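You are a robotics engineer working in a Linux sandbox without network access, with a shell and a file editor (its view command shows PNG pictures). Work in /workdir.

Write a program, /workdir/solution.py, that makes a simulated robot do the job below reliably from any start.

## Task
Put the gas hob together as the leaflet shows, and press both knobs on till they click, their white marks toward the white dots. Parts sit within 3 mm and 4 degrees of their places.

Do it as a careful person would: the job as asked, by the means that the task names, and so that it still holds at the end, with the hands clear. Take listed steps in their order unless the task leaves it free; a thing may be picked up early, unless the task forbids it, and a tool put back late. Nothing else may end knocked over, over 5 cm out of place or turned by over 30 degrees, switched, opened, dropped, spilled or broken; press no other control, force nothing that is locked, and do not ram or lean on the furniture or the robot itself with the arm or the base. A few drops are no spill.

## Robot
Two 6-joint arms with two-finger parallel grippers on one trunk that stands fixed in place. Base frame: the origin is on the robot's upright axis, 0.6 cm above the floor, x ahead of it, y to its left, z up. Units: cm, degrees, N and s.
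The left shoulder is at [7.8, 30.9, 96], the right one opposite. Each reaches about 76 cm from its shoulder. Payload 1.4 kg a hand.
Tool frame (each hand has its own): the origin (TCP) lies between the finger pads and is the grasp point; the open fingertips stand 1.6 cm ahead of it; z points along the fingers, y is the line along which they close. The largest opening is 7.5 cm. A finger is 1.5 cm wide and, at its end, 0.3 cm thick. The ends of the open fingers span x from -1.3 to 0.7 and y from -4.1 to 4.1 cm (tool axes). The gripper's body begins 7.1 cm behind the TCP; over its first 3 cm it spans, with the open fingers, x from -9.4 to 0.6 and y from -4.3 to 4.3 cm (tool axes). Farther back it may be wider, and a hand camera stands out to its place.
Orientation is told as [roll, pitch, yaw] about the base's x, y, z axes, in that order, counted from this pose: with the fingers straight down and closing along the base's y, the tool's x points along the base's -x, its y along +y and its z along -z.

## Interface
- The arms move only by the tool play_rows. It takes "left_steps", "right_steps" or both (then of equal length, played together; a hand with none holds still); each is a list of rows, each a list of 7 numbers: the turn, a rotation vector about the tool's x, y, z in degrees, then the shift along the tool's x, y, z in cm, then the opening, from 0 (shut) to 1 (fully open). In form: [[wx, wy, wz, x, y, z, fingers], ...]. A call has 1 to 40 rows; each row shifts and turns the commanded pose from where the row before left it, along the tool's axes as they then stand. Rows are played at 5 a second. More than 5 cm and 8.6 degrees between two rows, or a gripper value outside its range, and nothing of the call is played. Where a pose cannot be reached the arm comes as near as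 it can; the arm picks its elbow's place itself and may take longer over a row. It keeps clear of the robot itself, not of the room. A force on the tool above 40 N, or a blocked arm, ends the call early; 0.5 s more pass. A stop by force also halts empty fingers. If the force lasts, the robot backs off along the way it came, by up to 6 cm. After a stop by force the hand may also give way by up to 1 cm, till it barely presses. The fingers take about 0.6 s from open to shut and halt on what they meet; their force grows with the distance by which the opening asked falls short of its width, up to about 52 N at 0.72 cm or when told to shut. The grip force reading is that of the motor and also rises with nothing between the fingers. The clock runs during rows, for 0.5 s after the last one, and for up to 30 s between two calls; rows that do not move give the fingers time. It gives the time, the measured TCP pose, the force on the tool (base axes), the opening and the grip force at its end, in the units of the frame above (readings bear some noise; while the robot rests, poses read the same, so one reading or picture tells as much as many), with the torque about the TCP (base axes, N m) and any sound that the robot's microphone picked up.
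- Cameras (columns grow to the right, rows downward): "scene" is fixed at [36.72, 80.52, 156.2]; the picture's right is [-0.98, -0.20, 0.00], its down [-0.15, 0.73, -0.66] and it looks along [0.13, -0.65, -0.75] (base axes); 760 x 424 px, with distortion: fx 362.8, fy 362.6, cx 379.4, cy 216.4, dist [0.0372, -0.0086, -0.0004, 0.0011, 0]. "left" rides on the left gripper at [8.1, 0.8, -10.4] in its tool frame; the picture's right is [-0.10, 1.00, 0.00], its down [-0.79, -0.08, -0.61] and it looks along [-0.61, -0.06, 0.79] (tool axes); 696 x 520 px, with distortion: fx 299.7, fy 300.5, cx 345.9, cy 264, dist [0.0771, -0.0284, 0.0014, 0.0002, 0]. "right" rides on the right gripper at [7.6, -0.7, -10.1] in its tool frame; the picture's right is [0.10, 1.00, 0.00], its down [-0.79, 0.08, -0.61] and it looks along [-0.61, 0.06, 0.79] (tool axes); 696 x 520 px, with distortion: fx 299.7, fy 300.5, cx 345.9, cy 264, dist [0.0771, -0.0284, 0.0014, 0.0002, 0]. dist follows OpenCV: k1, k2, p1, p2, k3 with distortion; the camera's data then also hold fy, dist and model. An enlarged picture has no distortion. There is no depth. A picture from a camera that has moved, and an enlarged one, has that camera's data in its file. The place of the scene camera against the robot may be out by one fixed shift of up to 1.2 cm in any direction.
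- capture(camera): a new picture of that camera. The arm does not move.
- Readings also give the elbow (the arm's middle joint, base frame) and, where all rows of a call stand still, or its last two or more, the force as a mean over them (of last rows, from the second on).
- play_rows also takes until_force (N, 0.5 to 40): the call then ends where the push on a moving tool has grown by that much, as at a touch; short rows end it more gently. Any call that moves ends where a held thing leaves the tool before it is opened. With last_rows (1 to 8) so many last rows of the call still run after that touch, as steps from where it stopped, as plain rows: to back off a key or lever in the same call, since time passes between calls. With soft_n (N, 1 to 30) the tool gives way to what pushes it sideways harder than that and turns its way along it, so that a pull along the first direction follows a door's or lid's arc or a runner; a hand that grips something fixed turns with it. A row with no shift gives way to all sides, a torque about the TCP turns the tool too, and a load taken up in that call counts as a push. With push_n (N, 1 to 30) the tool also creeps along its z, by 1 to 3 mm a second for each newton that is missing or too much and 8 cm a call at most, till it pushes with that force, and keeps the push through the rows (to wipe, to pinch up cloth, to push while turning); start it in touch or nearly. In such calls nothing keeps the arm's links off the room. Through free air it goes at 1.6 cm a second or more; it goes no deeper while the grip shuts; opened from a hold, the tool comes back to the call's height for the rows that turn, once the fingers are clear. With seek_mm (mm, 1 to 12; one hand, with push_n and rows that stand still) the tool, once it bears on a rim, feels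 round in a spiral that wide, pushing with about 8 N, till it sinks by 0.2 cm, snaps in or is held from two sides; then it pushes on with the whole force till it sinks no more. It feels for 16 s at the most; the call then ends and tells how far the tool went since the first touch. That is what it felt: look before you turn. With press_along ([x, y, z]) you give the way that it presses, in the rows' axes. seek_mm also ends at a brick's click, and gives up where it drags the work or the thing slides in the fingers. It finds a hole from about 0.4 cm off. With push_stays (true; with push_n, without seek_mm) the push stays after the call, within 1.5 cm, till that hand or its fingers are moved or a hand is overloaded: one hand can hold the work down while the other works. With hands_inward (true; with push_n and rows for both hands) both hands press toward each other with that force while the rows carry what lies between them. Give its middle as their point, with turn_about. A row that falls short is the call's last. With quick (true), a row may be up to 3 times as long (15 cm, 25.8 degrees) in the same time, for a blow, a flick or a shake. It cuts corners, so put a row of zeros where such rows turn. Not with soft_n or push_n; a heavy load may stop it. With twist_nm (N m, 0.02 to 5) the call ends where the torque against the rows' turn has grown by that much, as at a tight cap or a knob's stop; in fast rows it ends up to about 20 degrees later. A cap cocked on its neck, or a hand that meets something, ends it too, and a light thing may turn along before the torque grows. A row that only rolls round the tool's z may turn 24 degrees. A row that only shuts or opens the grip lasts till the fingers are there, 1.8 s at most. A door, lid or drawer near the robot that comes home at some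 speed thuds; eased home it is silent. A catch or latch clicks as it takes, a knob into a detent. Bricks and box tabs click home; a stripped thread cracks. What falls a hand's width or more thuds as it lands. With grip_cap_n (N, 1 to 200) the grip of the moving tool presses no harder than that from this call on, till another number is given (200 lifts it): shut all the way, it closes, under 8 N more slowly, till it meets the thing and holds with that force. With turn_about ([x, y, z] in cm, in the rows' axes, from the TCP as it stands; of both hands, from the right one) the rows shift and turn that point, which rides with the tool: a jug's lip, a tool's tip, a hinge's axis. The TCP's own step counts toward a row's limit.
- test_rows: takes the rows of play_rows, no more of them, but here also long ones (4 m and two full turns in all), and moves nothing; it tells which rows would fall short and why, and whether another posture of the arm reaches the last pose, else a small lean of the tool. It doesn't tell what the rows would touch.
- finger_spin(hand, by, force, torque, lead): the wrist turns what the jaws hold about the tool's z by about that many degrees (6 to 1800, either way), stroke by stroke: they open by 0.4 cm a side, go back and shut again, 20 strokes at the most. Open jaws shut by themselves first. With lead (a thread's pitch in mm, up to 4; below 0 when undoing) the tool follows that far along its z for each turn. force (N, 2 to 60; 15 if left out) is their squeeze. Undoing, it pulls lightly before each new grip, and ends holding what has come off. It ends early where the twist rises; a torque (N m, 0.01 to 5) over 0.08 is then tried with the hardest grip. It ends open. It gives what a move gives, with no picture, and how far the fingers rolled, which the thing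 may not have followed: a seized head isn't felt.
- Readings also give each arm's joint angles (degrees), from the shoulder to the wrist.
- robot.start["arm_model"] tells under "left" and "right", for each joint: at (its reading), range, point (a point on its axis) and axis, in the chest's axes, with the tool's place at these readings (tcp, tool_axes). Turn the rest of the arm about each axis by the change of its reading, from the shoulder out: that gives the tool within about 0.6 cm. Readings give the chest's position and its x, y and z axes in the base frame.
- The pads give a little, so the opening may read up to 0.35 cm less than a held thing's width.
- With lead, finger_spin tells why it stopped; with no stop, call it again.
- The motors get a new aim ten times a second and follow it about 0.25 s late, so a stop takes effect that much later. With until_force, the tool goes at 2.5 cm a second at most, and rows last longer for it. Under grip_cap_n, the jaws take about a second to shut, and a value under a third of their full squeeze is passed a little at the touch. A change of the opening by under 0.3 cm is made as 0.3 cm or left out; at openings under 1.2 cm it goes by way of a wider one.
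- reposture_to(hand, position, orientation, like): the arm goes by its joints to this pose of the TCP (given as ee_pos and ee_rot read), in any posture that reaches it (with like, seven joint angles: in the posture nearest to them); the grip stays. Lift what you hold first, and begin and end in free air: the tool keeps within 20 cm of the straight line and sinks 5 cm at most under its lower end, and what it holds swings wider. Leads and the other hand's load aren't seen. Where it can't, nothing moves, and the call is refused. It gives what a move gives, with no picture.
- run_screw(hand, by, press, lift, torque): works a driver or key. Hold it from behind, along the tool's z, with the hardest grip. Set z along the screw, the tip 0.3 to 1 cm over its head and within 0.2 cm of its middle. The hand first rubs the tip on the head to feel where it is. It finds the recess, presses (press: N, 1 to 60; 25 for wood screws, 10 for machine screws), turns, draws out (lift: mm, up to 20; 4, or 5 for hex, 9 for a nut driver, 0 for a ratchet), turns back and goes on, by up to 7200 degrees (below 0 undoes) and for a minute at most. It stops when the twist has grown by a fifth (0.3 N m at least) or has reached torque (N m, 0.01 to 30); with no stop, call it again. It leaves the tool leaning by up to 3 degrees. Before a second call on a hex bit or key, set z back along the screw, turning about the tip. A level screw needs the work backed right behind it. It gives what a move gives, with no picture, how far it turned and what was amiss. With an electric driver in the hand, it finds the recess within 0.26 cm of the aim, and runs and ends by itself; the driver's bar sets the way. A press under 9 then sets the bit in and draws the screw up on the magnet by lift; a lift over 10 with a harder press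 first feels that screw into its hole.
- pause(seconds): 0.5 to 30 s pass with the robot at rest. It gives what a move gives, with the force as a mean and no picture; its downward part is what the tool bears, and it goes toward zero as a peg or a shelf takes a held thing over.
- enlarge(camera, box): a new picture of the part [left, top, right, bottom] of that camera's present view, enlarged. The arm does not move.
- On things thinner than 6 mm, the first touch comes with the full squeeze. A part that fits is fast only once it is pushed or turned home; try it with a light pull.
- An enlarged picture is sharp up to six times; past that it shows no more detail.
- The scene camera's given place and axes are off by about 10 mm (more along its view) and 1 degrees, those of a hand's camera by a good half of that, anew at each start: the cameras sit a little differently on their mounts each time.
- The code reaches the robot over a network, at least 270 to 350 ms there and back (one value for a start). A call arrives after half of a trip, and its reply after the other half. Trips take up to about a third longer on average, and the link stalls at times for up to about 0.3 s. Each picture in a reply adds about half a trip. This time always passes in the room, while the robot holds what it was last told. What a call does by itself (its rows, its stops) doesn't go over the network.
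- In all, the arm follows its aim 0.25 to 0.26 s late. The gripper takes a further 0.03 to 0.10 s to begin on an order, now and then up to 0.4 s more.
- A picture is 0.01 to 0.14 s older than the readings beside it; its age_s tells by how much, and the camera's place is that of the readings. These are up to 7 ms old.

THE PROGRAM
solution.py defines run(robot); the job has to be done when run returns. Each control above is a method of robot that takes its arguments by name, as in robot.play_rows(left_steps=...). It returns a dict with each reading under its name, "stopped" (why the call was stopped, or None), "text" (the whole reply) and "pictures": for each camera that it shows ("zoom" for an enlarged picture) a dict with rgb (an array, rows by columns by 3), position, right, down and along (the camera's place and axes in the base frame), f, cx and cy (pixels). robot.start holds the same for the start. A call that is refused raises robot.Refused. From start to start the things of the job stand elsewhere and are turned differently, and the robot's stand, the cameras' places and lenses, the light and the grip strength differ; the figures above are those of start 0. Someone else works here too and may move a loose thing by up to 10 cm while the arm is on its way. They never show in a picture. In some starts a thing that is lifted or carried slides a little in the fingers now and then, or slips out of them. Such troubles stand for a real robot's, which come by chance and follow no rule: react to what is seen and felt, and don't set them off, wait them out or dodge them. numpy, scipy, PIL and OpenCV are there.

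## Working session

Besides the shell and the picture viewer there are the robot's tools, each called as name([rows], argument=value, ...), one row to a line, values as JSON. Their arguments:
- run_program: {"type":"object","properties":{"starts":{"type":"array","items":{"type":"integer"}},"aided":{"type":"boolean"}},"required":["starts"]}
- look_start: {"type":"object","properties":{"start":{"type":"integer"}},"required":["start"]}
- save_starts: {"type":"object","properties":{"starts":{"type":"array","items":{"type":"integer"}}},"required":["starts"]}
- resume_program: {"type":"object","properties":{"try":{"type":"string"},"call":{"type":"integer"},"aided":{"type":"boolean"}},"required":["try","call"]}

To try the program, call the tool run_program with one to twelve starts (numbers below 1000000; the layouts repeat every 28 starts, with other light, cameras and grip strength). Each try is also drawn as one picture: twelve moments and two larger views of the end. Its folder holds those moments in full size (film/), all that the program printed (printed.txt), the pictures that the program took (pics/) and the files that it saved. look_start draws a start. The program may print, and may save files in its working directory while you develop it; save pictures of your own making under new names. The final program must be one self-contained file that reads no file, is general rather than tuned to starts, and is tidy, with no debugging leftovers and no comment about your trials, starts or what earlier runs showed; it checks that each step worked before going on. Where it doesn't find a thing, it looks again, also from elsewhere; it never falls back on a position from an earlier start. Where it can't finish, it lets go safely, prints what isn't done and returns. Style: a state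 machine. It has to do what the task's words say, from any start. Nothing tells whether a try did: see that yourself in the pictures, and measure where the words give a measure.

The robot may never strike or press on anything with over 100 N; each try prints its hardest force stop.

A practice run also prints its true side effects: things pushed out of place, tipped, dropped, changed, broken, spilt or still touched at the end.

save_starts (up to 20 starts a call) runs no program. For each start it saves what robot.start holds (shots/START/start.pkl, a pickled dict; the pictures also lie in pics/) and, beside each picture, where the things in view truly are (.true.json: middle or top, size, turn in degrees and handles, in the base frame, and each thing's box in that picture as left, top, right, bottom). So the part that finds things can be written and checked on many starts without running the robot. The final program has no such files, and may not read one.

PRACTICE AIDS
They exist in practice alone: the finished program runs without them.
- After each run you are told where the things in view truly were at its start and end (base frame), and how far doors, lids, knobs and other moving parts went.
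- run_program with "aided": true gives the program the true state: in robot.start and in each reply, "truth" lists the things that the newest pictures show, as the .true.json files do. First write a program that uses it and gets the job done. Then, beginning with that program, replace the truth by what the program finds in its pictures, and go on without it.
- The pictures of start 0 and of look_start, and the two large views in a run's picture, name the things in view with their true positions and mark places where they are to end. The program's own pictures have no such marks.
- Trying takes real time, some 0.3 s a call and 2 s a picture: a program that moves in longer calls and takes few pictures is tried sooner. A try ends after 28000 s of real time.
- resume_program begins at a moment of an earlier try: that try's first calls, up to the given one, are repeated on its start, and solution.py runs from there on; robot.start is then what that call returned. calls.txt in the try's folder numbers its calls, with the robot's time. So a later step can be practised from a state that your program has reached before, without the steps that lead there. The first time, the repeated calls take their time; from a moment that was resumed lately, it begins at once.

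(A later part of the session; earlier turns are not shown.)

```bash
cd /workdir && ls && ls src dev && wc -l src/* && cat dev/mk.sh && cat dev/l.sh
```

```text
dev
pics
runs
shots
solution.py
src
start0
view
dev:
B.py
L.py
S.py
T.py
a1.py
a2.py
a3.py
a4.py
a5.py
c1.py
c10.py
c11.py
c2.py
c3.py
c4.py
c5.py
c6.py
c7.py
c8.py
c9.py
cal.py
cases.py
chk.py
d1.py
d2.py
d3.py
d4.py
d5.py
d6.py
d7.py
d8.py
d9.py
drop.py
e1.py
e10.py
e11.py
e2.py
e3.py
e4.py
e5.py
e6.py
e7.py
e8.py
e9.py
ed.py
g1.py
g2.py
g3.py
g4.py
g5.py
g6.py
g7.py
g8.py
h1.py
h2.py
h3.py
h4.py
h5.py
h6.py
held.py
hook.py
k1.pkl
k1.py
k2.py
k3.py
l.sh
lib0.py
mk.sh
mont.py
p1.py
p2.py
q.py
r1.py
r2.py
r3.py
r4.py
resume.py
rows.pkl
s.sh
sights.pkl
src_023
survey.py
survey2.py
survey3.py
t.py
t1.py
t2.py
t3.py
t4.py
t5.py
tu.py
v.py
views.pkl
w.py
x1.py

src:
1_base.py
2_shapes.py
3_vision.py
4_arm.py
5_world.py
6_plan.py
7_task.py
  182 src/1_base.py
  242 src/2_shapes.py
  225 src/3_vision.py
  312 src/4_arm.py
  333 src/5_world.py
  190 src/6_plan.py
  443 src/7_task.py
 1927 total
#!/bin/bash
cd /workdir; cat src/[1-9]*.py "$@" > solution.py; python3 -c "import ast;ast.parse(open('solution.py').read())"
#!/bin/bash
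sed -n "$2,$3p" /workdir/runs/$1/log.txt | grep -v "tumbled\|_seek\|keys\|  *fit#[0-9]* p[0-9]* [a-z ]* refit_held" | sed -e 's/  */ /g' -e 's/thorough_fit<//' -e 's/\[ /[/g' -e 's/ [0-9.]*s$//' -e 's/ (.* burner)//' -e 's/ real[0-9]*//' -e 's/ burner//' | cut -c1-${4:-150}
```

```bash
cd /workdir && cat src/7_task*
```

```text
# ---------------------------------------------------------------- the job

class State(Enum):
    FIND_HOB = auto()
    CALIBRATE = auto()
    SURVEY = auto()
    CHOOSE = auto()
    SEARCH = auto()
    LOCATE = auto()
    PLAN = auto()
    APPROACH = auto()
    PICK = auto()
    LIFT = auto()
    OFFER = auto()
    CARRY = auto()
    SEAT = auto()
    CENTRE = auto()
    PRESS = auto()
    INSPECT = auto()
    SET_DOWN = auto()
    RECOVER = auto()
    FINISH = auto()
    DONE = auto()


class Assembly:
    """The state machine; each state is the method of its name and returns the next state."""

    MAX_TRIES = 7
    MAX_TROUBLES = 30
    # poses of the left hand as x, y, z, yaw and lean; the right hand's are their mirror images
    REST = (27, 33, 100, 0, 10)
    OVERVIEWS = [(30, 12, 108, -15, 12), (32, 20, 112, -30, 5), (30, 5, 112, 0, 22)]
    # the same, counted from the hob
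    CALIBRATION_VIEWS = [(-4, 8, 17, -30, 0), (0, 12, 12, 25, 10), (2, 8, 10, -25, 35), (-2, 6, 12, -75, 10),
                         (-9, 6, 8, -30, 0)]
    LEAFLET_VIEW = (-2, 12, 22, -15, 50)
    SURVEY_VIEWS = [(8, 34, 14, 0, 20), (-10, 34, 17, 0, 0)]
    SEARCH_VIEWS = [(-8, 12, 20, -10, 0), (6, 14, 17, -10, 15), (-2, 42, 12, 20, 5), (-16, 30, 10, -30, 0),
                    (-16, 8, 14, -40, 0)]

    def __init__(self, robot):
        self.robot = robot
        self.arms = [Arm(robot, side) for side in ("left", "right")]
        self.uncalibrated = list(self.arms)
        self.steps = leaflet_steps()
        self.world = World([step.shape for step in self.steps])
        self.hob = self.world.hob
        self.calibration = Calibration(self.hob, self.arms)
        self.planner = Planner(self.world)
        self.step = self.part = self.grasp = None
        self.origin = None  # where the part in hand was taken from
        self.errand = None  # the state that deals with it once it is lifted
        self.offered = None  # the other hand's grasp, while that holds the part out
        self.holding = False

    def run(self):
        state, troubles = State.FIND_HOB, 0
        while state is not State.DONE:
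            try:
                state = getattr(self, state.name.lower())()
            except (Trouble, self.robot.Refused, np.linalg.LinAlgError) as trouble:
                print(f"{state.name}: {trouble}")
                troubles += 1
                if state is State.FINISH:
                    break
                state = State.RECOVER if troubles < self.MAX_TROUBLES else State.FINISH
        undone = [step.name for step in self.steps if step.seated is None]
        print("Not done: " + ", ".join(undone) if undone else "The hob is assembled.")

    # states

    def find_hob(self):
        self.use(self.uncalibrated[-1] if self.uncalibrated else self.arm)
        for view in self.OVERVIEWS:
            self.travel(self.mirrored(view))
            if self.arm in self.uncalibrated and not calibrate_mount(self.arm):
                continue
            fit = find_hob(self.arm.view(), self.hob.shape)
            if fit:
                self.calibration.anchor(self.arm, fit, afresh=len(self.uncalibrated) != 1)
                self.hob.sure = True
                return State.CALIBRATE if self.arm in self.uncalibrated else State.CHOOSE
        print("The hob was not found.")
        return State.FINISH

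    def calibrate(self):
        sightings = 0
        for view in self.CALIBRATION_VIEWS:
            self.travel(self.hob.pose @ self.mirrored(view))
            sightings += self.look()[1]
        if sightings < 3:
            raise Trouble("the hob is not where it seemed to be")
        self.uncalibrated.remove(self.arm)
        return State.FIND_HOB if self.uncalibrated else State.SURVEY

    def survey(self):
        for arm in self.arms:
            self.use(arm)
            if not self.world.leaflet.sure:
                self.travel(self.hob.pose @ self.mirrored(self.LEAFLET_VIEW))
                self.world.find_leaflet(self.look()[0])
            for view in self.SURVEY_VIEWS:
                self.scan_from(view)
        return State.CHOOSE

    def choose(self):
        if not self.hob.sure:
            return State.FIND_HOB
        self.step = next((step for step in self.steps if step.seated is None), None)
        if self.step is None or self.step.tries == self.MAX_TRIES:
            return State.FINISH
        self.step.tries += 1
        parts = [part for part in self.world.loose if part.shape is self.step.shape]
        self.part = min(parts, key=lambda part: 50 if part.pose is None else np.linalg.norm(part.place - self.home()))
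        return State.SEARCH if self.part.pose is None else State.LOCATE

    def search(self):
        arms = sorted(self.arms, key=lambda arm: -arm.sign * self.step.home[1])
        for arm, view in itertools.product(arms, self.SURVEY_VIEWS + self.SEARCH_VIEWS):
            self.use(arm)
            picture, middle = self.scan_from(view)
            if self.part.sure or self.step.tries > 1 and self.find_tumbled(picture, middle, 30):
                return State.CHOOSE
        print(f"The {self.step.name} was not found.")
        return State.FINISH

    def locate(self):
        part = self.part
        for swing in (0, 40, -40):
            self.face(part, swing)
            picture = self.look()[0]
            self.world.scan(picture, part.place, 18)
            upright = self.step.tries == 1 and part.sure and self.close_look(1.5, 0.2)
            if upright or self.find_tumbled(picture, part.place, 20):
                self.world.level_tray(picture, part)
                return State.PLAN
        return State.SEARCH

    def plan(self):
        """A part goes straight to its place, else to where it is easier to take, else to the other hand."""
        arms, least, self.errand = [self.arm] if self.offered else self.arms, BLOCKED, None
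        for errand, targets, detour in ((State.CARRY, self.homes, 0), (State.SET_DOWN, self.stopovers, 6),
                                        (State.OFFER, self.handovers, 100)):
            grasp = least > detour and self.planner.grasp(arms, self.part, targets(), least - detour)
            if grasp:
                self.grasp, self.errand, least = grasp, errand, grasp.cost + detour
        if self.errand is None:
            raise Trouble(f"no way to grasp the {self.step.name}")
        return State.APPROACH

    def approach(self):
        part, grasp, planned = self.part, self.grasp, self.part.place
        self.use(grasp.arm)
        if self.offered:
            self.travel(grasp.withdrawn(part.pose @ grasp.hold, 8))
            if not self.world.refit(self.arm.view(), part, 2.5, 0.8) or not self.close_look(2, 0.3):
                raise Trouble(f"the {self.step.name} is not seen in the other hand")
            self.arm.move(grasp.withdrawn(part.pose @ grasp.hold, 4.5), speed=4)
            return State.PICK
        self.travel(grasp.withdrawn(part.pose @ grasp.hold, 4.5))
        self.world.scan(self.look()[0], planned, 14)
        if np.linalg.norm(part.place - planned) > 2.5:
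            raise Trouble(f"the {self.step.name} has been moved")
        self.origin = part.pose
        return State.PICK

    def pick(self):
        part, grasp, arm = self.part, self.grasp, self.arm
        self.planner.mishaps.append(part.pose @ grasp.hold)  # till it is seen to have worked
        arm.set_opening(grasp.opening)
        for distance, doubt in ((1.8, 0.5), (0.4, 0.2)):
            if not self.close_look(0.7, doubt, if_hidden=True):
                raise Trouble(f"the {self.step.name} is not before the hand")
            arm.move(grasp.withdrawn(part.pose @ grasp.hold, distance + 0.1), speed=4)
            arm.nudge(grasp.withdrawn(part.pose @ grasp.hold, distance), FINGERTIP, (2, 2, 0.15, 0.1 + distance / 4))
        if not self.close_look(0.5, 0.12, if_hidden=True):
            raise Trouble(f"the {self.step.name} is not between the fingers")
        if arm.nudge(part.pose @ grasp.hold, FINGERTIP, (1.5, 2, 0.13, 0.07)) > min(2 + self.step.tries, 5):
            raise Trouble(f"the fingers do not get to the {self.step.name}")
        grasp.hold = inverse(part.pose) @ arm.tool
        self.holding = True
        arm.shut(gently=grasp.width > 0.3)
        if arm.opening > grasp.width + 0.1:
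            self.let_go()
            raise Trouble(f"the fingers have caught more than the {self.step.name}")
        self.check_grip()
        return State.LIFT

    def lift(self):
        self.arm.load = self.part.shape.weight
        if self.offered:
            giving = self.end_offer()
            giving.release(7)
            giving.arm.follow(self.planner.route(giving.arm, self.mirrored(self.REST, giving.arm)))
        else:
            self.arm.move(raised(self.arm.tool, 2.0), speed=4)
        self.check_hold(3, 0.2)
        self.planner.mishaps.pop()
        return self.errand

    def offer(self):
        """Hold out a part that was taken by its underside, so that the other hand can take it by its top."""
        if not self.aim_at(self.handovers()):
            raise Trouble(f"the {self.step.name} cannot be held out")
        self.travel(self.grasp.target @ self.grasp.hold)
        self.check_hold(2, 0.15)
        self.world.giving_hand = Thing(hand_shape(self.arm.opening), self.arm.tool)
        self.offered, self.holding = self.grasp, False
        self.arm = next(arm for arm in self.arms if arm is not self.arm)
        return State.PLAN

    def carry(self):
        if not self.aim_at(self.homes()):
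            return State.SET_DOWN
        self.travel(self.over_home(self.step.depth + 2.5))
        self.sight_hob()
        self.check_hold(2, 0.15)
        return State.SEAT

    def seat(self):
        step, arm = self.step, self.arm
        arm.heard = ""
        for aside in [(0, 0), (0, 0), (0.15, 0), (-0.08, 0.13), (-0.08, -0.13)]:
            arm.move(self.over_home(step.depth + 0.6), speed=4)
            self.sight_hob()
            self.check_hold(1, 0.08)
            foot = self.grasp.foot
            arm.nudge(self.over_home(step.depth + 0.25, aside), foot, (1.0, 1.0, 0.07, 0.15))
            for height in np.arange(step.depth - 0.3, step.rest + 0.1, -0.65):
                arm.nudge(self.over_home(height, aside), foot, (1.5, 1.2, 0.1, 0.1), tries=4)
            arm.nudge(self.over_middle(step.rest), foot, (1.5, 1.2, 0.08, 0.1), tries=4)
            if self.height_over_home() < step.rest + 0.25:
                return State.PRESS if step.shape.clicks else State.CENTRE
        raise Trouble(f"the {step.name} does not go down into its place")

    def centre(self):
        """A part has some play in its seat: look again, and shift it to the middle."""
        for _ in range(3):
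            self.sight_hob()
            self.follow_hand()
            if np.hypot(*(self.part.place - apply(self.hob.pose, self.step.home))[:2]) < 0.13:
                break
            self.arm.nudge(self.over_middle(self.step.rest + 0.08), self.grasp.foot, (2, 1.5, 0.07, 0.1), tries=5)
        return State.INSPECT

    def press(self):
        arm, unloaded = self.arm, self.arm.joints
        for force in (10, 15, 20, 24, 28, HARDEST_PUSH):
            arm.push_down(arm.joints, (force - 4, force, force, force))
            if arm.clicked:
                break
        arm.push_down(unloaded, (8, 4, 3))
        if not arm.clicked:
            raise Trouble(f"the {self.step.name} has not clicked")
        return State.INSPECT

    def inspect(self):
        step, part = self.step, self.part
        self.let_go()
        for swing in (0, 40):
            self.face(part, swing, [self.arm])
            self.sight_hob()
            if self.close_look(1.5, 0.15) and step.accept(inverse(self.hob.pose) @ part.pose):
                self.world.loose.remove(part)
                self.hob.shape = assembly_shape([done for done in self.steps if done.seated is not None])
                return State.CHOOSE
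        raise Trouble(f"the {step.name} does not sit right")

    def set_down(self):
        if not self.aim_at(self.stopovers()):
            self.aim_at(Targets(self.origin[None]))
        arm, goal = self.arm, self.grasp.target @ self.grasp.hold
        self.travel(raised(goal, 2.5))
        self.look()
        arm.move(raised(goal, 0.2), speed=4)
        arm.push_down(arm.joints, (2, 4, 4, 1))
        self.let_go()
        return State.CHOOSE

    def recover(self):
        if self.offered:
            self.take_back()
        if self.holding and self.gripping():
            return State.SET_DOWN
        lost = self.holding
        self.let_go()
        if lost:
            self.world.let_fall(self.part)
        return State.FIND_HOB if self.uncalibrated else State.CHOOSE

    def finish(self):
        if self.offered:
            self.take_back()
        if self.holding:
            self.set_down()
        self.travel(self.mirrored(self.REST))
        return State.DONE

    # moving

    def mirrored(self, view, arm=None):
        x, y, z, yaw, lean = view
        sign = (arm or self.arm).sign
        return pose((x, y * sign, z), attitude(yaw * sign, lean))

    def use(self, arm):
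        """Change over to an arm, once the other one is out of its way."""
        if arm is not self.arm:
            self.travel(self.mirrored(self.REST))
            self.arm = arm

    def travel(self, goal):
        if self.hob.pose is None:
            self.arm.move(goal)
        elif self.holding:
            carried = apply(inverse(self.grasp.hold), self.part.shape.hull)
            self.arm.follow(self.planner.route(self.arm, goal, absent=[self.part], carried=carried), speed=9)
            self.check_grip()
        else:
            self.arm.follow(self.planner.route(self.arm, goal))

    def face(self, part, swing, arms=None):
        arm, goal = self.planner.viewpoint(arms or self.arms, part, 8 + 0.8 * part.shape.radius, swing)
        self.use(arm)
        self.travel(goal)

    def home(self):
        """Where the present step's part belongs."""
        holder = self.step.holder
        return apply(self.hob.pose, (*holder.seated[:2, 3], self.step.home[2]) if holder else self.step.home)

    def homes(self):
        """The poses in which it fits there."""
        yaws = yaw_of(self.hob.pose) + np.arange(0, 360, self.step.shape.period or 15)
        return Targets(np.array([level(self.home(), yaw) for yaw in yaws]))

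    def stopovers(self):
        return self.planner.stopovers(self.arms, self.part, self.homes())

    def handovers(self):
        return self.planner.handovers(self.arms, self.part)

    def aim_at(self, targets):
        """Choose the best of the targets, given how the part now sits in the fingers; tells whether it will do."""
        self.grasp = self.planner.put(replace(self.grasp, cost=0), self.part, targets)
        return self.grasp.cost < BLOCKED

    def over_home(self, height, aside=(0, 0)):
        """The tool pose that holds the part at a height over its place."""
        return level(self.home() + (*aside, height), yaw_of(self.grasp.target)) @ self.grasp.hold

    def over_middle(self, height):
        """As over_home, but for the very middle of the burner, whatever play the parts below have taken up."""
        return self.over_home(height, (apply(self.hob.pose, self.step.home) - self.home())[:2])

    def height_over_home(self):
        self.follow_hand()
        return self.part.place[2] - self.home()[2]

    def let_go(self):
        self.follow_hand()
        self.holding = False
        if self.grasp and self.grasp.arm is self.arm and self.arm.grip < 1:
            self.grasp.release(3.5)
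        else:
            self.arm.move(raised(self.arm.tool, 3.5), speed=5)

    def end_offer(self):
        giving, self.offered, self.world.giving_hand.pose = self.offered, None, None
        return giving

    def take_back(self):
        """Call off a handover: the part stays in the hand that holds it out."""
        self.let_go()
        self.use(self.offered.arm)
        self.grasp, self.holding = self.end_offer(), True

    # looking and feeling

    def follow_hand(self):
        if self.holding:
            self.part.pose = self.arm.tool @ inverse(self.grasp.hold)

    def look(self):
        """A wide picture, and whether the hob showed in it to correct the arm's pose."""
        self.follow_hand()
        picture = self.arm.view()
        return picture, self.calibration.sight(self.arm, picture, self.world.blockers(self.hob))

    def sight_hob(self):
        self.hob.sure = self.look()[1]
        if not self.hob.sure:
            raise Trouble("the hob is not where it was")

    def scan_from(self, view):
        self.travel(self.hob.pose @ self.mirrored(view))
        picture = self.look()[0]
        middle = picture.on_plane(picture.size * [[0.5, 0.35]], self.world.table)[0]
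        self.world.scan(picture, middle, 30)
        return picture, middle

    def find_tumbled(self, picture, middle, reach):
        """Seek the present part, lying any way up; what the wide picture suggests is checked in enlarged ones."""
        part, world = self.part, self.world
        middles = [np.r_[middle[:2], height + 2] for height in (world.table, self.hob.place[2])]
        fits = world.tumbled(picture, part, middles, reach)
        guesses = ([part.pose] if part.sure else []) + [fit.pose for fit in fits if fit.score > 0.38]
        checked = []
        for outline in (apply(guess, part.shape.hull) for guess in guesses):
            if len(checked) < 3 and all(np.linalg.norm(outline.mean(0) - place) > 2 for place in checked):
                checked.append(outline.mean(0))
                fits = world.tumbled(self.arm.view(outline), part, checked[-1:], 1.5)
                if fits and fits[0].score > part.shape.enough + 0.05:
                    part.pose, part.sure = fits[0].pose, True
                    return True
        return False

    def close_look(self, tilt, shift, if_hidden=False):
        """Refit the present part in an enlarged picture; tells whether it is there."""
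        picture = self.arm.view(apply(self.part.pose, self.part.shape.hull))
        return self.world.refit(picture, self.part, tilt, shift, if_hidden)

    def gripping(self):
        return max(self.grasp.grip.width - 0.6, 0.03) < self.arm.opening < self.grasp.width + 0.5

    def check_grip(self):
        if not self.gripping():
            raise Trouble(f"the fingers do not hold the {self.step.name}")

    def check_hold(self, tilt, shift):
        """See how the part sits in the fingers."""
        self.check_grip()
        self.follow_hand()
        picture = self.arm.view(apply(self.part.pose, self.part.shape.hull))
        if not self.world.refit_held(picture, self.part, self.arm.tool, tilt, shift):
            raise Trouble(f"the {self.step.name} is not seen in the fingers")
        self.grasp.hold = inverse(self.part.pose) @ self.arm.tool


def run(robot):
    Assembly(robot).run()
```

```bash
cd /workdir && cat src/1_base.py src/2_shapes.py
```

```text
"""Assemble a two-burner gas hob with a two-armed robot.

Everything is located by fitting edge models to the hand cameras' pictures.
The hob doubles as the calibration target that tells where each hand truly is.
Lengths are in cm, angles in degrees, forces in N; poses are 4x4 matrices.
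"""
import itertools
from copy import copy
from dataclasses import dataclass, field, replace
from enum import Enum, auto

import cv2
import numpy as np
from scipy.spatial.transform import Rotation

UP = np.array([0.0, 0.0, 1.0])


# ---------------------------------------------------------------- geometry

def turn(vector):
    """Rotation matrix (or a stack of them) for a rotation vector."""
    return Rotation.from_rotvec(np.asarray(vector, float), degrees=True).as_matrix()


def turn_vector(matrix):
    return Rotation.from_matrix(matrix).as_rotvec(degrees=True)


def pose(position=(0, 0, 0), rotation=None):
    position = np.asarray(position, float)
    rotation = np.eye(3) if rotation is None else rotation
    result = np.zeros(np.broadcast_shapes(position.shape[:-1], rotation.shape[:-2]) + (4, 4))
    result[..., :3, :3], result[..., :3, 3], result[..., 3, 3] = rotation, position, 1
    return result


def level(position, yaw=0.0):
    return pose(position, turn(yaw * UP))


def inverse(frame):
    return np.linalg.inv(frame)


def apply(frame, points):
    return np.asarray(points, float) @ frame[:3, :3].T + frame[:3, 3]


def apply_each(frames, points):
    return points @ frames[:, :3, :3].swapaxes(1, 2) + frames[:, None, :3, 3]


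def raised(frame, height):
    return pose(height * UP) @ frame


def twisted(frame, twist, pivot):
    """The frame turned about the pivot by twist[:3] and shifted by twist[3:]."""
    rotation = turn(twist[:3])
    return pose(pivot + twist[3:] - rotation @ pivot, rotation) @ frame


def twist_between(start, end, pivot):
    step = end @ inverse(start)
    return np.r_[turn_vector(step[:3, :3]), apply(step, pivot) - pivot]


def yaw_of(frame):
    return np.degrees(np.arctan2(frame[1, 0] - frame[0, 1], frame[0, 0] + frame[1, 1]))


def tilt_of(frame):
    return np.degrees(np.arccos(np.clip(frame[2, 2], -1, 1)))


def wrapped(angle, period=360.0):
    return (angle + period / 2) % period - period / 2


def unit(vectors):
    return vectors / (np.linalg.norm(vectors, axis=-1, keepdims=True) + 1e-12)


def attitude(yaw, lean=0.0, roll=0.0):
    """Tool axes: fingers down, then rolled, leant ahead about the closing line, and yawed."""
    angles = np.stack(np.broadcast_arrays(roll, np.negative(lean), yaw), -1)
    return Rotation.from_euler("xyz", angles, degrees=True).as_matrix() @ np.diag([-1.0, 1.0, -1.0])


def spread(tilt, yaw, across, height):
    """Covariance of a twist, from its standard deviations."""
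    return np.diag(np.square([tilt, tilt, yaw, across, across, height]) + 1e-10)


class Tube:
    """An upright hollow cylinder; a negative inner radius makes it solid."""

    def __init__(self, inner, outer, bottom, top, middle=(0, 0)):
        self.inner, self.outer, self.bottom, self.top = inner, outer, bottom, top
        self.middle = np.array(middle, float)

    def distance(self, points):
        radius = np.linalg.norm(points[..., :2] - self.middle, axis=-1)
        beside = np.maximum(self.inner - radius, radius - self.outer)
        above = np.maximum(self.bottom - points[..., 2], points[..., 2] - self.top)
        return np.hypot(np.maximum(beside, 0), np.maximum(above, 0)) + np.minimum(np.maximum(beside, above), 0)

    def hides(self, points, eye, grow):
        ray = eye - points
        ends = (np.array([[self.bottom - grow], [self.top + grow]]) - points[:, 2]) / (ray[:, 2] + 1e-9)
        first, last = np.clip(np.sort(ends, axis=0), 0, 1)
        flat, way = points[:, :2] - self.middle, ray[:, :2]
        closest = np.clip(-(flat * way).sum(1) / ((way * way).sum(1) + 1e-9), first, last)
        radii = [np.linalg.norm(flat + t[:, None] * way, axis=1) for t in (first, last, closest)]
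        return (last > first) & (radii[2] < self.outer + grow) & (np.maximum(*radii[:2]) > self.inner - grow)


class Block:
    """A box between two corners."""

    def __init__(self, low, high):
        self.low, self.high = np.array(low, float), np.array(high, float)

    def distance(self, points):
        outside = np.maximum(self.low - points, points - self.high)
        return np.linalg.norm(np.maximum(outside, 0), axis=-1) + np.minimum(outside.max(-1), 0)

    def hides(self, points, eye, grow):
        ray = eye - points + 1e-9
        ends = np.sort([(self.low - grow - points) / ray, (self.high + grow - points) / ray], axis=0)
        return np.maximum(ends[0].max(1), 0) < np.minimum(ends[1].min(1), 1)


class Group:
    """Several solids, placed together by one pose."""

    def __init__(self, solids, frame):
        self.solids, self.into = solids, inverse(frame)

    def distance(self, points):
        local = apply(self.into, points)
        return np.min([solid.distance(local) for solid in self.solids], axis=0)

    def hides(self, points, eye, grow):
        local, eye = apply(self.into, points), apply(self.into, eye)
        hidden = np.zeros(len(points), bool)
        for solid in self.solids:
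            hidden |= solid.hides(local, eye, grow)
        return hidden


def circle(radius, height, middle=(0, 0)):
    """Edge samples: rows of a point and the step to the next one."""
    count = int(np.clip(radius * 60, 24, 240))
    angle = np.arange(count) * 2 * np.pi / count
    cos, sin, step = np.cos(angle), np.sin(angle), 2 * np.pi * radius / count
    return np.c_[middle[0] + radius * cos, middle[1] + radius * sin, np.full(count, height),
                 -step * sin, step * cos, np.zeros(count)]


def lines(corners, closed=False, step=0.1):
    """Edge samples along a chain of straight lines."""
    corners = np.array(corners, float)
    samples = []
    for start, end in zip(corners, np.roll(corners, -1, 0) if closed else corners[1:]):
        count = max(1, int(np.linalg.norm(end - start) / step))
        stride = (end - start) / count
        samples.append(np.c_[start + np.outer(np.arange(count) + 0.5, stride), np.tile(stride, (count, 1))])
    return np.vstack(samples)


def rectangle(x_from, x_to, half_width, height, step=0.1):
    return lines([(x_from, -half_width, height), (x_to, -half_width, height),
                  (x_to, half_width, height), (x_from, half_width, height)], True, step)


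def placed(edges, frame, weight=1.0):
    """The edges moved to a pose; the weight tells how much they count in a fit."""
    return np.c_[apply(frame, edges[:, :3]), weight * edges[:, 3:] @ frame[:3, :3].T]


# ---------------------------------------------------------------- the hob and its parts

@dataclass
class Grip:
    """A way to hold a part: the fingers close on a point at some radius from its axis."""

    radius: float
    width: float
    lowest: float  # how far down the fingertips go
    cost: float = 0.0
    radial: bool = True  # whether the fingers close along the radius or across it
    bearings: tuple = tuple(range(0, 360, 15))
    leans: tuple = (0, 8, 15, -8, 22, -16, 28, -24, 33, 38, 42, 46)
    rolls: tuple = ()  # rolled fingers pinch a wall corner to corner, which reaches farther
    slant: float = 0.0  # of the wall
    gap: float = 0.8  # room between each open finger and the part
    beneath: bool = False  # whether all this is meant for the part turned upside down about its foot


@dataclass
class Finish:
    """How a patch of a part's surface looks."""

    patch: np.ndarray
    brass: bool = False
    plain: bool = False
    darker: np.ndarray = None  # another patch, darker by at least the contrast
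    contrast: float = 1.0


@dataclass(eq=False)
class Shape:
    """Edges to recognise a thing by, the solids that it fills, and how to handle it."""

    name: str
    edges: np.ndarray
    solids: list
    cue: np.ndarray = None  # level edges that a search looks for
    finish: Finish = None
    grips: tuple = ()
    weight: float = 0.0
    period: float = 0.0  # the turn after which it looks the same; 0 if it is round
    enough: float = 0.45  # the share of its edges that a picture has to bear out
    rounded: int = 0  # so many of its first edge samples show only against the background
    clicks: bool = False
    underside: np.ndarray = field(default_factory=lambda: np.zeros((0, 6)))  # edges that show from below

    @property
    def radius(self):
        return np.linalg.norm(self.edges[:, :2], axis=1).max()

    @property
    def hull(self):
        """Points that outline it."""
        edges = np.vstack([self.edges, self.underside])
        return edges[::len(edges) // 180 + 1, :3]

    def seen_from(self, eye):
        """The edges that it does not hide itself from a point in its own frame."""
        edges = np.vstack([self.edges, self.underside]) if eye[2] < 0 else self.edges
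        body, rounded = Group(self.solids, np.eye(4)), edges[:self.rounded, :3]
        hidden = body.hides(edges[:, :3], eye, -0.04)
        hidden[:self.rounded] |= body.hides(rounded, 2 * rounded - eye, -0.11)
        return edges[~hidden]


HOB_HEIGHT = 6.2
HOB_CORNER = np.array([13.5, 22.0])
TRAY_FLOOR = 0.4
SEATS = {"large": (3.2, 11.0), "small": (3.2, -11.0)}
STEMS = {"large": (-9.8, 4.5), "small": (-9.8, -4.5)}
BARE_SPOTS = [(-8.8, 16, 0), (-8.8, -16, 0), (-5, 0, 0)]  # where the top has room for a small part
BURNER_RADIUS = {"large": 3.7, "small": 2.9}


def circles(profile, middle=(0, 0)):
    return np.vstack([circle(radius, height, middle) for radius, height in profile])


def chamfered(inner, outer, bottom, top, chamfer, middle=(0, 0)):
    """Edges and solids of a tube whose top edges are chamfered."""
    profile = [(outer, bottom), (outer, top - chamfer), (outer - chamfer, top),
               (inner + chamfer, top), (inner, top - chamfer)]
    return [circles(profile, middle)], [Tube(inner, outer, bottom, top - chamfer, middle),
                                        Tube(inner + chamfer, outer - chamfer, bottom, top, middle)]


def hob_shape():
    """The origin is the middle of the top; x points from the knobs to the burners."""
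    edges = [rectangle(-13.4, 13.4, 21.9, -0.02, 0.2), rectangle(-13.5, 13.5, 22, -0.27, 0.2)]
    solids = [Block((*-HOB_CORNER, -HOB_HEIGHT), (*HOB_CORNER, 0))]
    for seat, stem in zip(SEATS.values(), STEMS.values()):
        seat_edges, seat_solids = chamfered(1.51, 2.4, 0, 1.6, 0.2, seat)
        edges += seat_edges + [circle(0.27, 0.13, seat), circles([(0.18, 1.28), (0.3, 0)], stem),
                               placed(circle(0.45, 0, stem), pose((2.8, 0, 0)), weight=4)]
        solids += seat_solids + [Tube(-1, 0.3, 0, 1.2, stem)]
    return Shape("hob", np.vstack(edges), solids, enough=0.58, rounded=len(edges[0]))


def plate_shape():
    edges = circles([(7.4, 0.88), (7.25, 0.97), (6.9, 0.2), (2.8, 0.12), (2.8, 1.2), (2.52, 1.2), (2.52, 0.08)])
    solids = [Tube(2.52, 2.8, 0, 1.2), Tube(2.52, 7.0, 0, 0.15), Tube(7.1, 7.4, 0.1, 0.88)]
    grips = (Grip(0, 5.75, 0.35), Grip(7.2, 0.25, 0.4, cost=9, slant=22, gap=0.5))
    return Shape("drip plate", edges, solids, circles([(7.35, 1.0), (2.65, 1.0)]), Finish(circle(5, 0.2)), grips,
                 weight=1.0)


def base_shape(size):
    outer = BURNER_RADIUS[size]
    edges, solids = chamfered(outer - 0.51, outer, 1.59, 2.5, 0.1)
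    edges += [circles([(outer - 0.51, 1.6), (1.1, 1.62)])]
    solids += [Tube(-1, outer - 0.4, 1.48, 1.6), Tube(-1, 1.44, 0.18, 1.6), Tube(-1, 1.24, 0, 1.6)]
    finish = Finish(circle(outer - 0.25, 2.5), darker=circle(0.5, 1.6), contrast=2.0)
    grips = (Grip(0, 2 * outer, 1.2), Grip(outer - 0.25, 0.5, 1.75, cost=3, rolls=(32, 38, 44, 50), gap=0.65),
             Grip(0, 2.9, -1.1, beneath=True))
    return Shape(f"{size} burner base", np.vstack(edges), solids, circles([(outer, 2.45), (outer - 0.45, 2.45)]),
                 finish, grips, weight=0.8, underside=circles([(1.24, -0.02), (1.44, 0.18), (1.44, 1.3)]))


def ring_shape(size):
    outer = BURNER_RADIUS[size]
    edges, solids = chamfered(outer - 1.6, outer, 0.6, 1.7, 0.12)
    edges += [circle(outer - 1.6, 0.01)]
    solids += [Tube(outer - 1.6, outer - 0.6, 0, 0.8)]
    wall = 1.5 + 0.5 / (outer - 1.6)  # a flat finger stands off the curved inside
    grips = (Grip(0, 2 * outer, 0.65), Grip(outer - 0.8, wall, 0.65, cost=3, gap=0.7))
    grips += tuple(replace(grip, lowest=-1.4, beneath=True) for grip in grips)
    return Shape(f"{size} flame ring", np.vstack(edges), solids, circles([(outer, 1.65), (outer - 1.55, 1.65)]),
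                 Finish(circle(outer - 0.8, 1.7), brass=True), grips, weight=1.0,
                 underside=circles([(outer - 0.6, 0), (outer - 0.6, 0.59)]))


def cap_shape(size):
    outer = BURNER_RADIUS[size] - 0.75
    spigot = outer - 0.92
    solids = [Tube(-1, outer, 0.67, 1.19), Tube(-1, spigot, 0, 1.4)]
    grips = (Grip(0, 2 * outer, 0.62), Grip(0, 2 * spigot, -0.55, beneath=True))
    return Shape(f"{size} burner cap", circles([(outer, 0.67), (outer, 1.19)]), solids, circle(outer, 1.1),
                 Finish(circle(0.7 * outer, 1.3), plain=True), grips, weight=0.8,
                 underside=circles([(spigot - 0.15, -0.03), (spigot, 0.67)]))


def support_shape():
    edges = [circles([(7.57, 0.02), (7.57, 0.8), (8.3, 0.8), (8.3, 0.02)])]
    solids = [Tube(7.57, 8.3, 0, 0.8)]
    side = [(8.27, 0.8), (8.27, 6), (3.02, 6), (3.02, 5.19), (7.64, 5.19), (7.64, 0.8)]
    prong = np.vstack([lines([(x, y, z) for x, z in side]) for y in (-0.27, 0.27)]
                      + [lines([(x, -0.27, z), (x, 0.27, z)]) for x, z in side[1:4]])
    bars = [Block((7.64, -0.27, 0), (8.27, 0.27, 6)), Block((3.02, -0.27, 5.19), (8.27, 0.27, 6))]
    diagonals = (45, 135, 225, 315)
    for frame in (level((0, 0, 0), yaw) for yaw in diagonals):
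        edges.append(placed(prong, frame))
        solids.append(Group(bars, frame))
    return Shape("pan support", np.vstack(edges), solids, circles([(7.57, 0.7), (8.3, 0.7)]), None,
                 (Grip(4.7, 0.55, 4.4, radial=False, bearings=diagonals),), weight=2.5, period=90, enough=0.5)


def knob_shape():
    """Its x points along the white mark."""
    edges = [circles([(1.9, 0), (1.9, 0.59)]), rectangle(0.2, 1.69, 0.23, 2.43, 0.04),
             rectangle(-1.72, 1.74, 0.58, 2.3, 0.04), rectangle(-1.75, 1.75, 0.58, 0.59, 0.04)]
    edges += [lines([(x, y, 0.6), (x, y, 2.3)], step=0.04) for x in (-1.72, 1.72) for y in (-0.57, 0.57)]
    solids = [Tube(-1, 1.9, 0, 0.59), Block((-1.72, -0.58, 0.5), (1.72, 0.58, 2.32))]
    mark, tail = (lines([(0.6 * way, 0, 2.38), (1.4 * way, 0, 2.38)]) for way in (1, -1))
    grips = (Grip(0, 1.25, 0.75, radial=False, bearings=(0,)),
             Grip(0, 3.8, -0.8, leans=tuple(range(-65, 76, 10)), beneath=True))
    return Shape("knob", np.vstack(edges), solids, circle(1.9, 0.45), Finish(mark, darker=tail, contrast=1.1),
                 grips, weight=0.2, period=360, clicks=True)


def tray_shape():
    rim = rectangle(-19.45, 19.45, 13.95, 1.2, 0.2)
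    rim = rim[(np.abs(rim[:, 0]) < 18.3) | (np.abs(rim[:, 1]) < 12.8)]
    walls = [Block((19.1, -14, 0), (19.45, 14, 1.22)), Block((-19.5, 13.6, 0), (19.5, 13.95, 1.22))]
    solids = [Block((-19.4, -13.9, 0), (19.4, 13.9, TRAY_FLOOR)), Group(walls, level((0, 0, 0), 180))] + walls
    return Shape("tray", rim, solids, rim, period=180, enough=0.76)


def leaflet_shape():
    """A tent card; the origin is the middle of its front foot."""
    face = lines([(0, -21, 0.1), (0, 21, 0.1), (9.65, 21, 26.5), (9.65, -21, 26.5)], True, 0.2)
    card = Group([Block((0.1, -21, -3), (12, 21, 28))], pose(rotation=turn((0, 20, 0))))
    return Shape("leaflet", face, [card], enough=0.55)


def trunk_shape():
    """The robot's own trunk and shoulders."""
    solids = [Block((-20, -43, 62), (17, 43, 84.8)), Block((-20, -22, 0), (13, 22, 84))]
    solids += [Tube(-1, 4.5, 84, 108, (7.8, y)) for y in (30.9, -30.9)]
    return Shape("trunk", rectangle(-20, 17, 43, 84.8), solids)


@dataclass(eq=False)
class Step:
    """One part to fit."""

    burner: str
    shape: Shape
    home: np.ndarray  # its place on the hob
    depth: float  # how far it slides into or over what holds it
    holder: "Step" = None  # the step whose part centres it, if the hob does not
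    rest: float = 0.05  # how far above its place the hand stops lowering it
    seated: np.ndarray = None  # its pose on the hob, once it has been seen to sit there
    tries: int = 0

    @property
    def name(self):
        return f"{self.shape.name} ({self.burner} burner)"

    def accept(self, found):
        """Count the step as done if the part's pose on the hob is right; a first try is judged more strictly."""
        offset = found[:3, 3] - self.home
        askew = abs(wrapped(yaw_of(found), self.shape.period)) if self.shape.period else 0
        allowed = 0.25 if self.tries == 1 else 0.3
        if max(np.hypot(*offset[:2]), abs(offset[2])) < allowed and max(tilt_of(found), askew) < 3:
            self.seated = level((*found[:2, 3], self.home[2]), yaw_of(found))
        return self.seated is not None


def assembly_shape(done):
    """The hob with the parts of the steps that are done."""
    bare = hob_shape()
    edges = [bare.edges] + [placed(step.shape.edges, step.seated, weight=0.3) for step in done]
    solids = bare.solids + [Group(step.shape.solids, step.seated) for step in done]
    return replace(bare, edges=np.vstack(edges), solids=solids, enough=0.5)


def leaflet_steps():
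    """The leaflet's order: drip plates, burner bases, flame rings, caps, pan supports, knobs."""
    plate, support, knob = plate_shape(), support_shape(), knob_shape()
    burners = []
    for size, seat in SEATS.items():
        drip = Step(size, plate, np.r_[seat, 0.0], 1.6)
        base = Step(size, base_shape(size), np.r_[seat, 0.3], 1.3)
        ring = Step(size, ring_shape(size), np.r_[seat, 2.2], 0.6, base)
        burners.append([drip, base, ring, Step(size, cap_shape(size), np.r_[seat, 3.2], 0.7, ring, rest=0.25),
                        Step(size, support, np.r_[seat, 0.0], 1.0, drip),
                        Step(size, knob, np.r_[STEMS[size], 0.1], 1.2, rest=0.5)])
    # Each pair begins on the side on which the last one ended, which spares a change of arms.
    return [step for index, pair in enumerate(zip(*burners)) for step in (pair if index % 2 else pair[::-1])]
```

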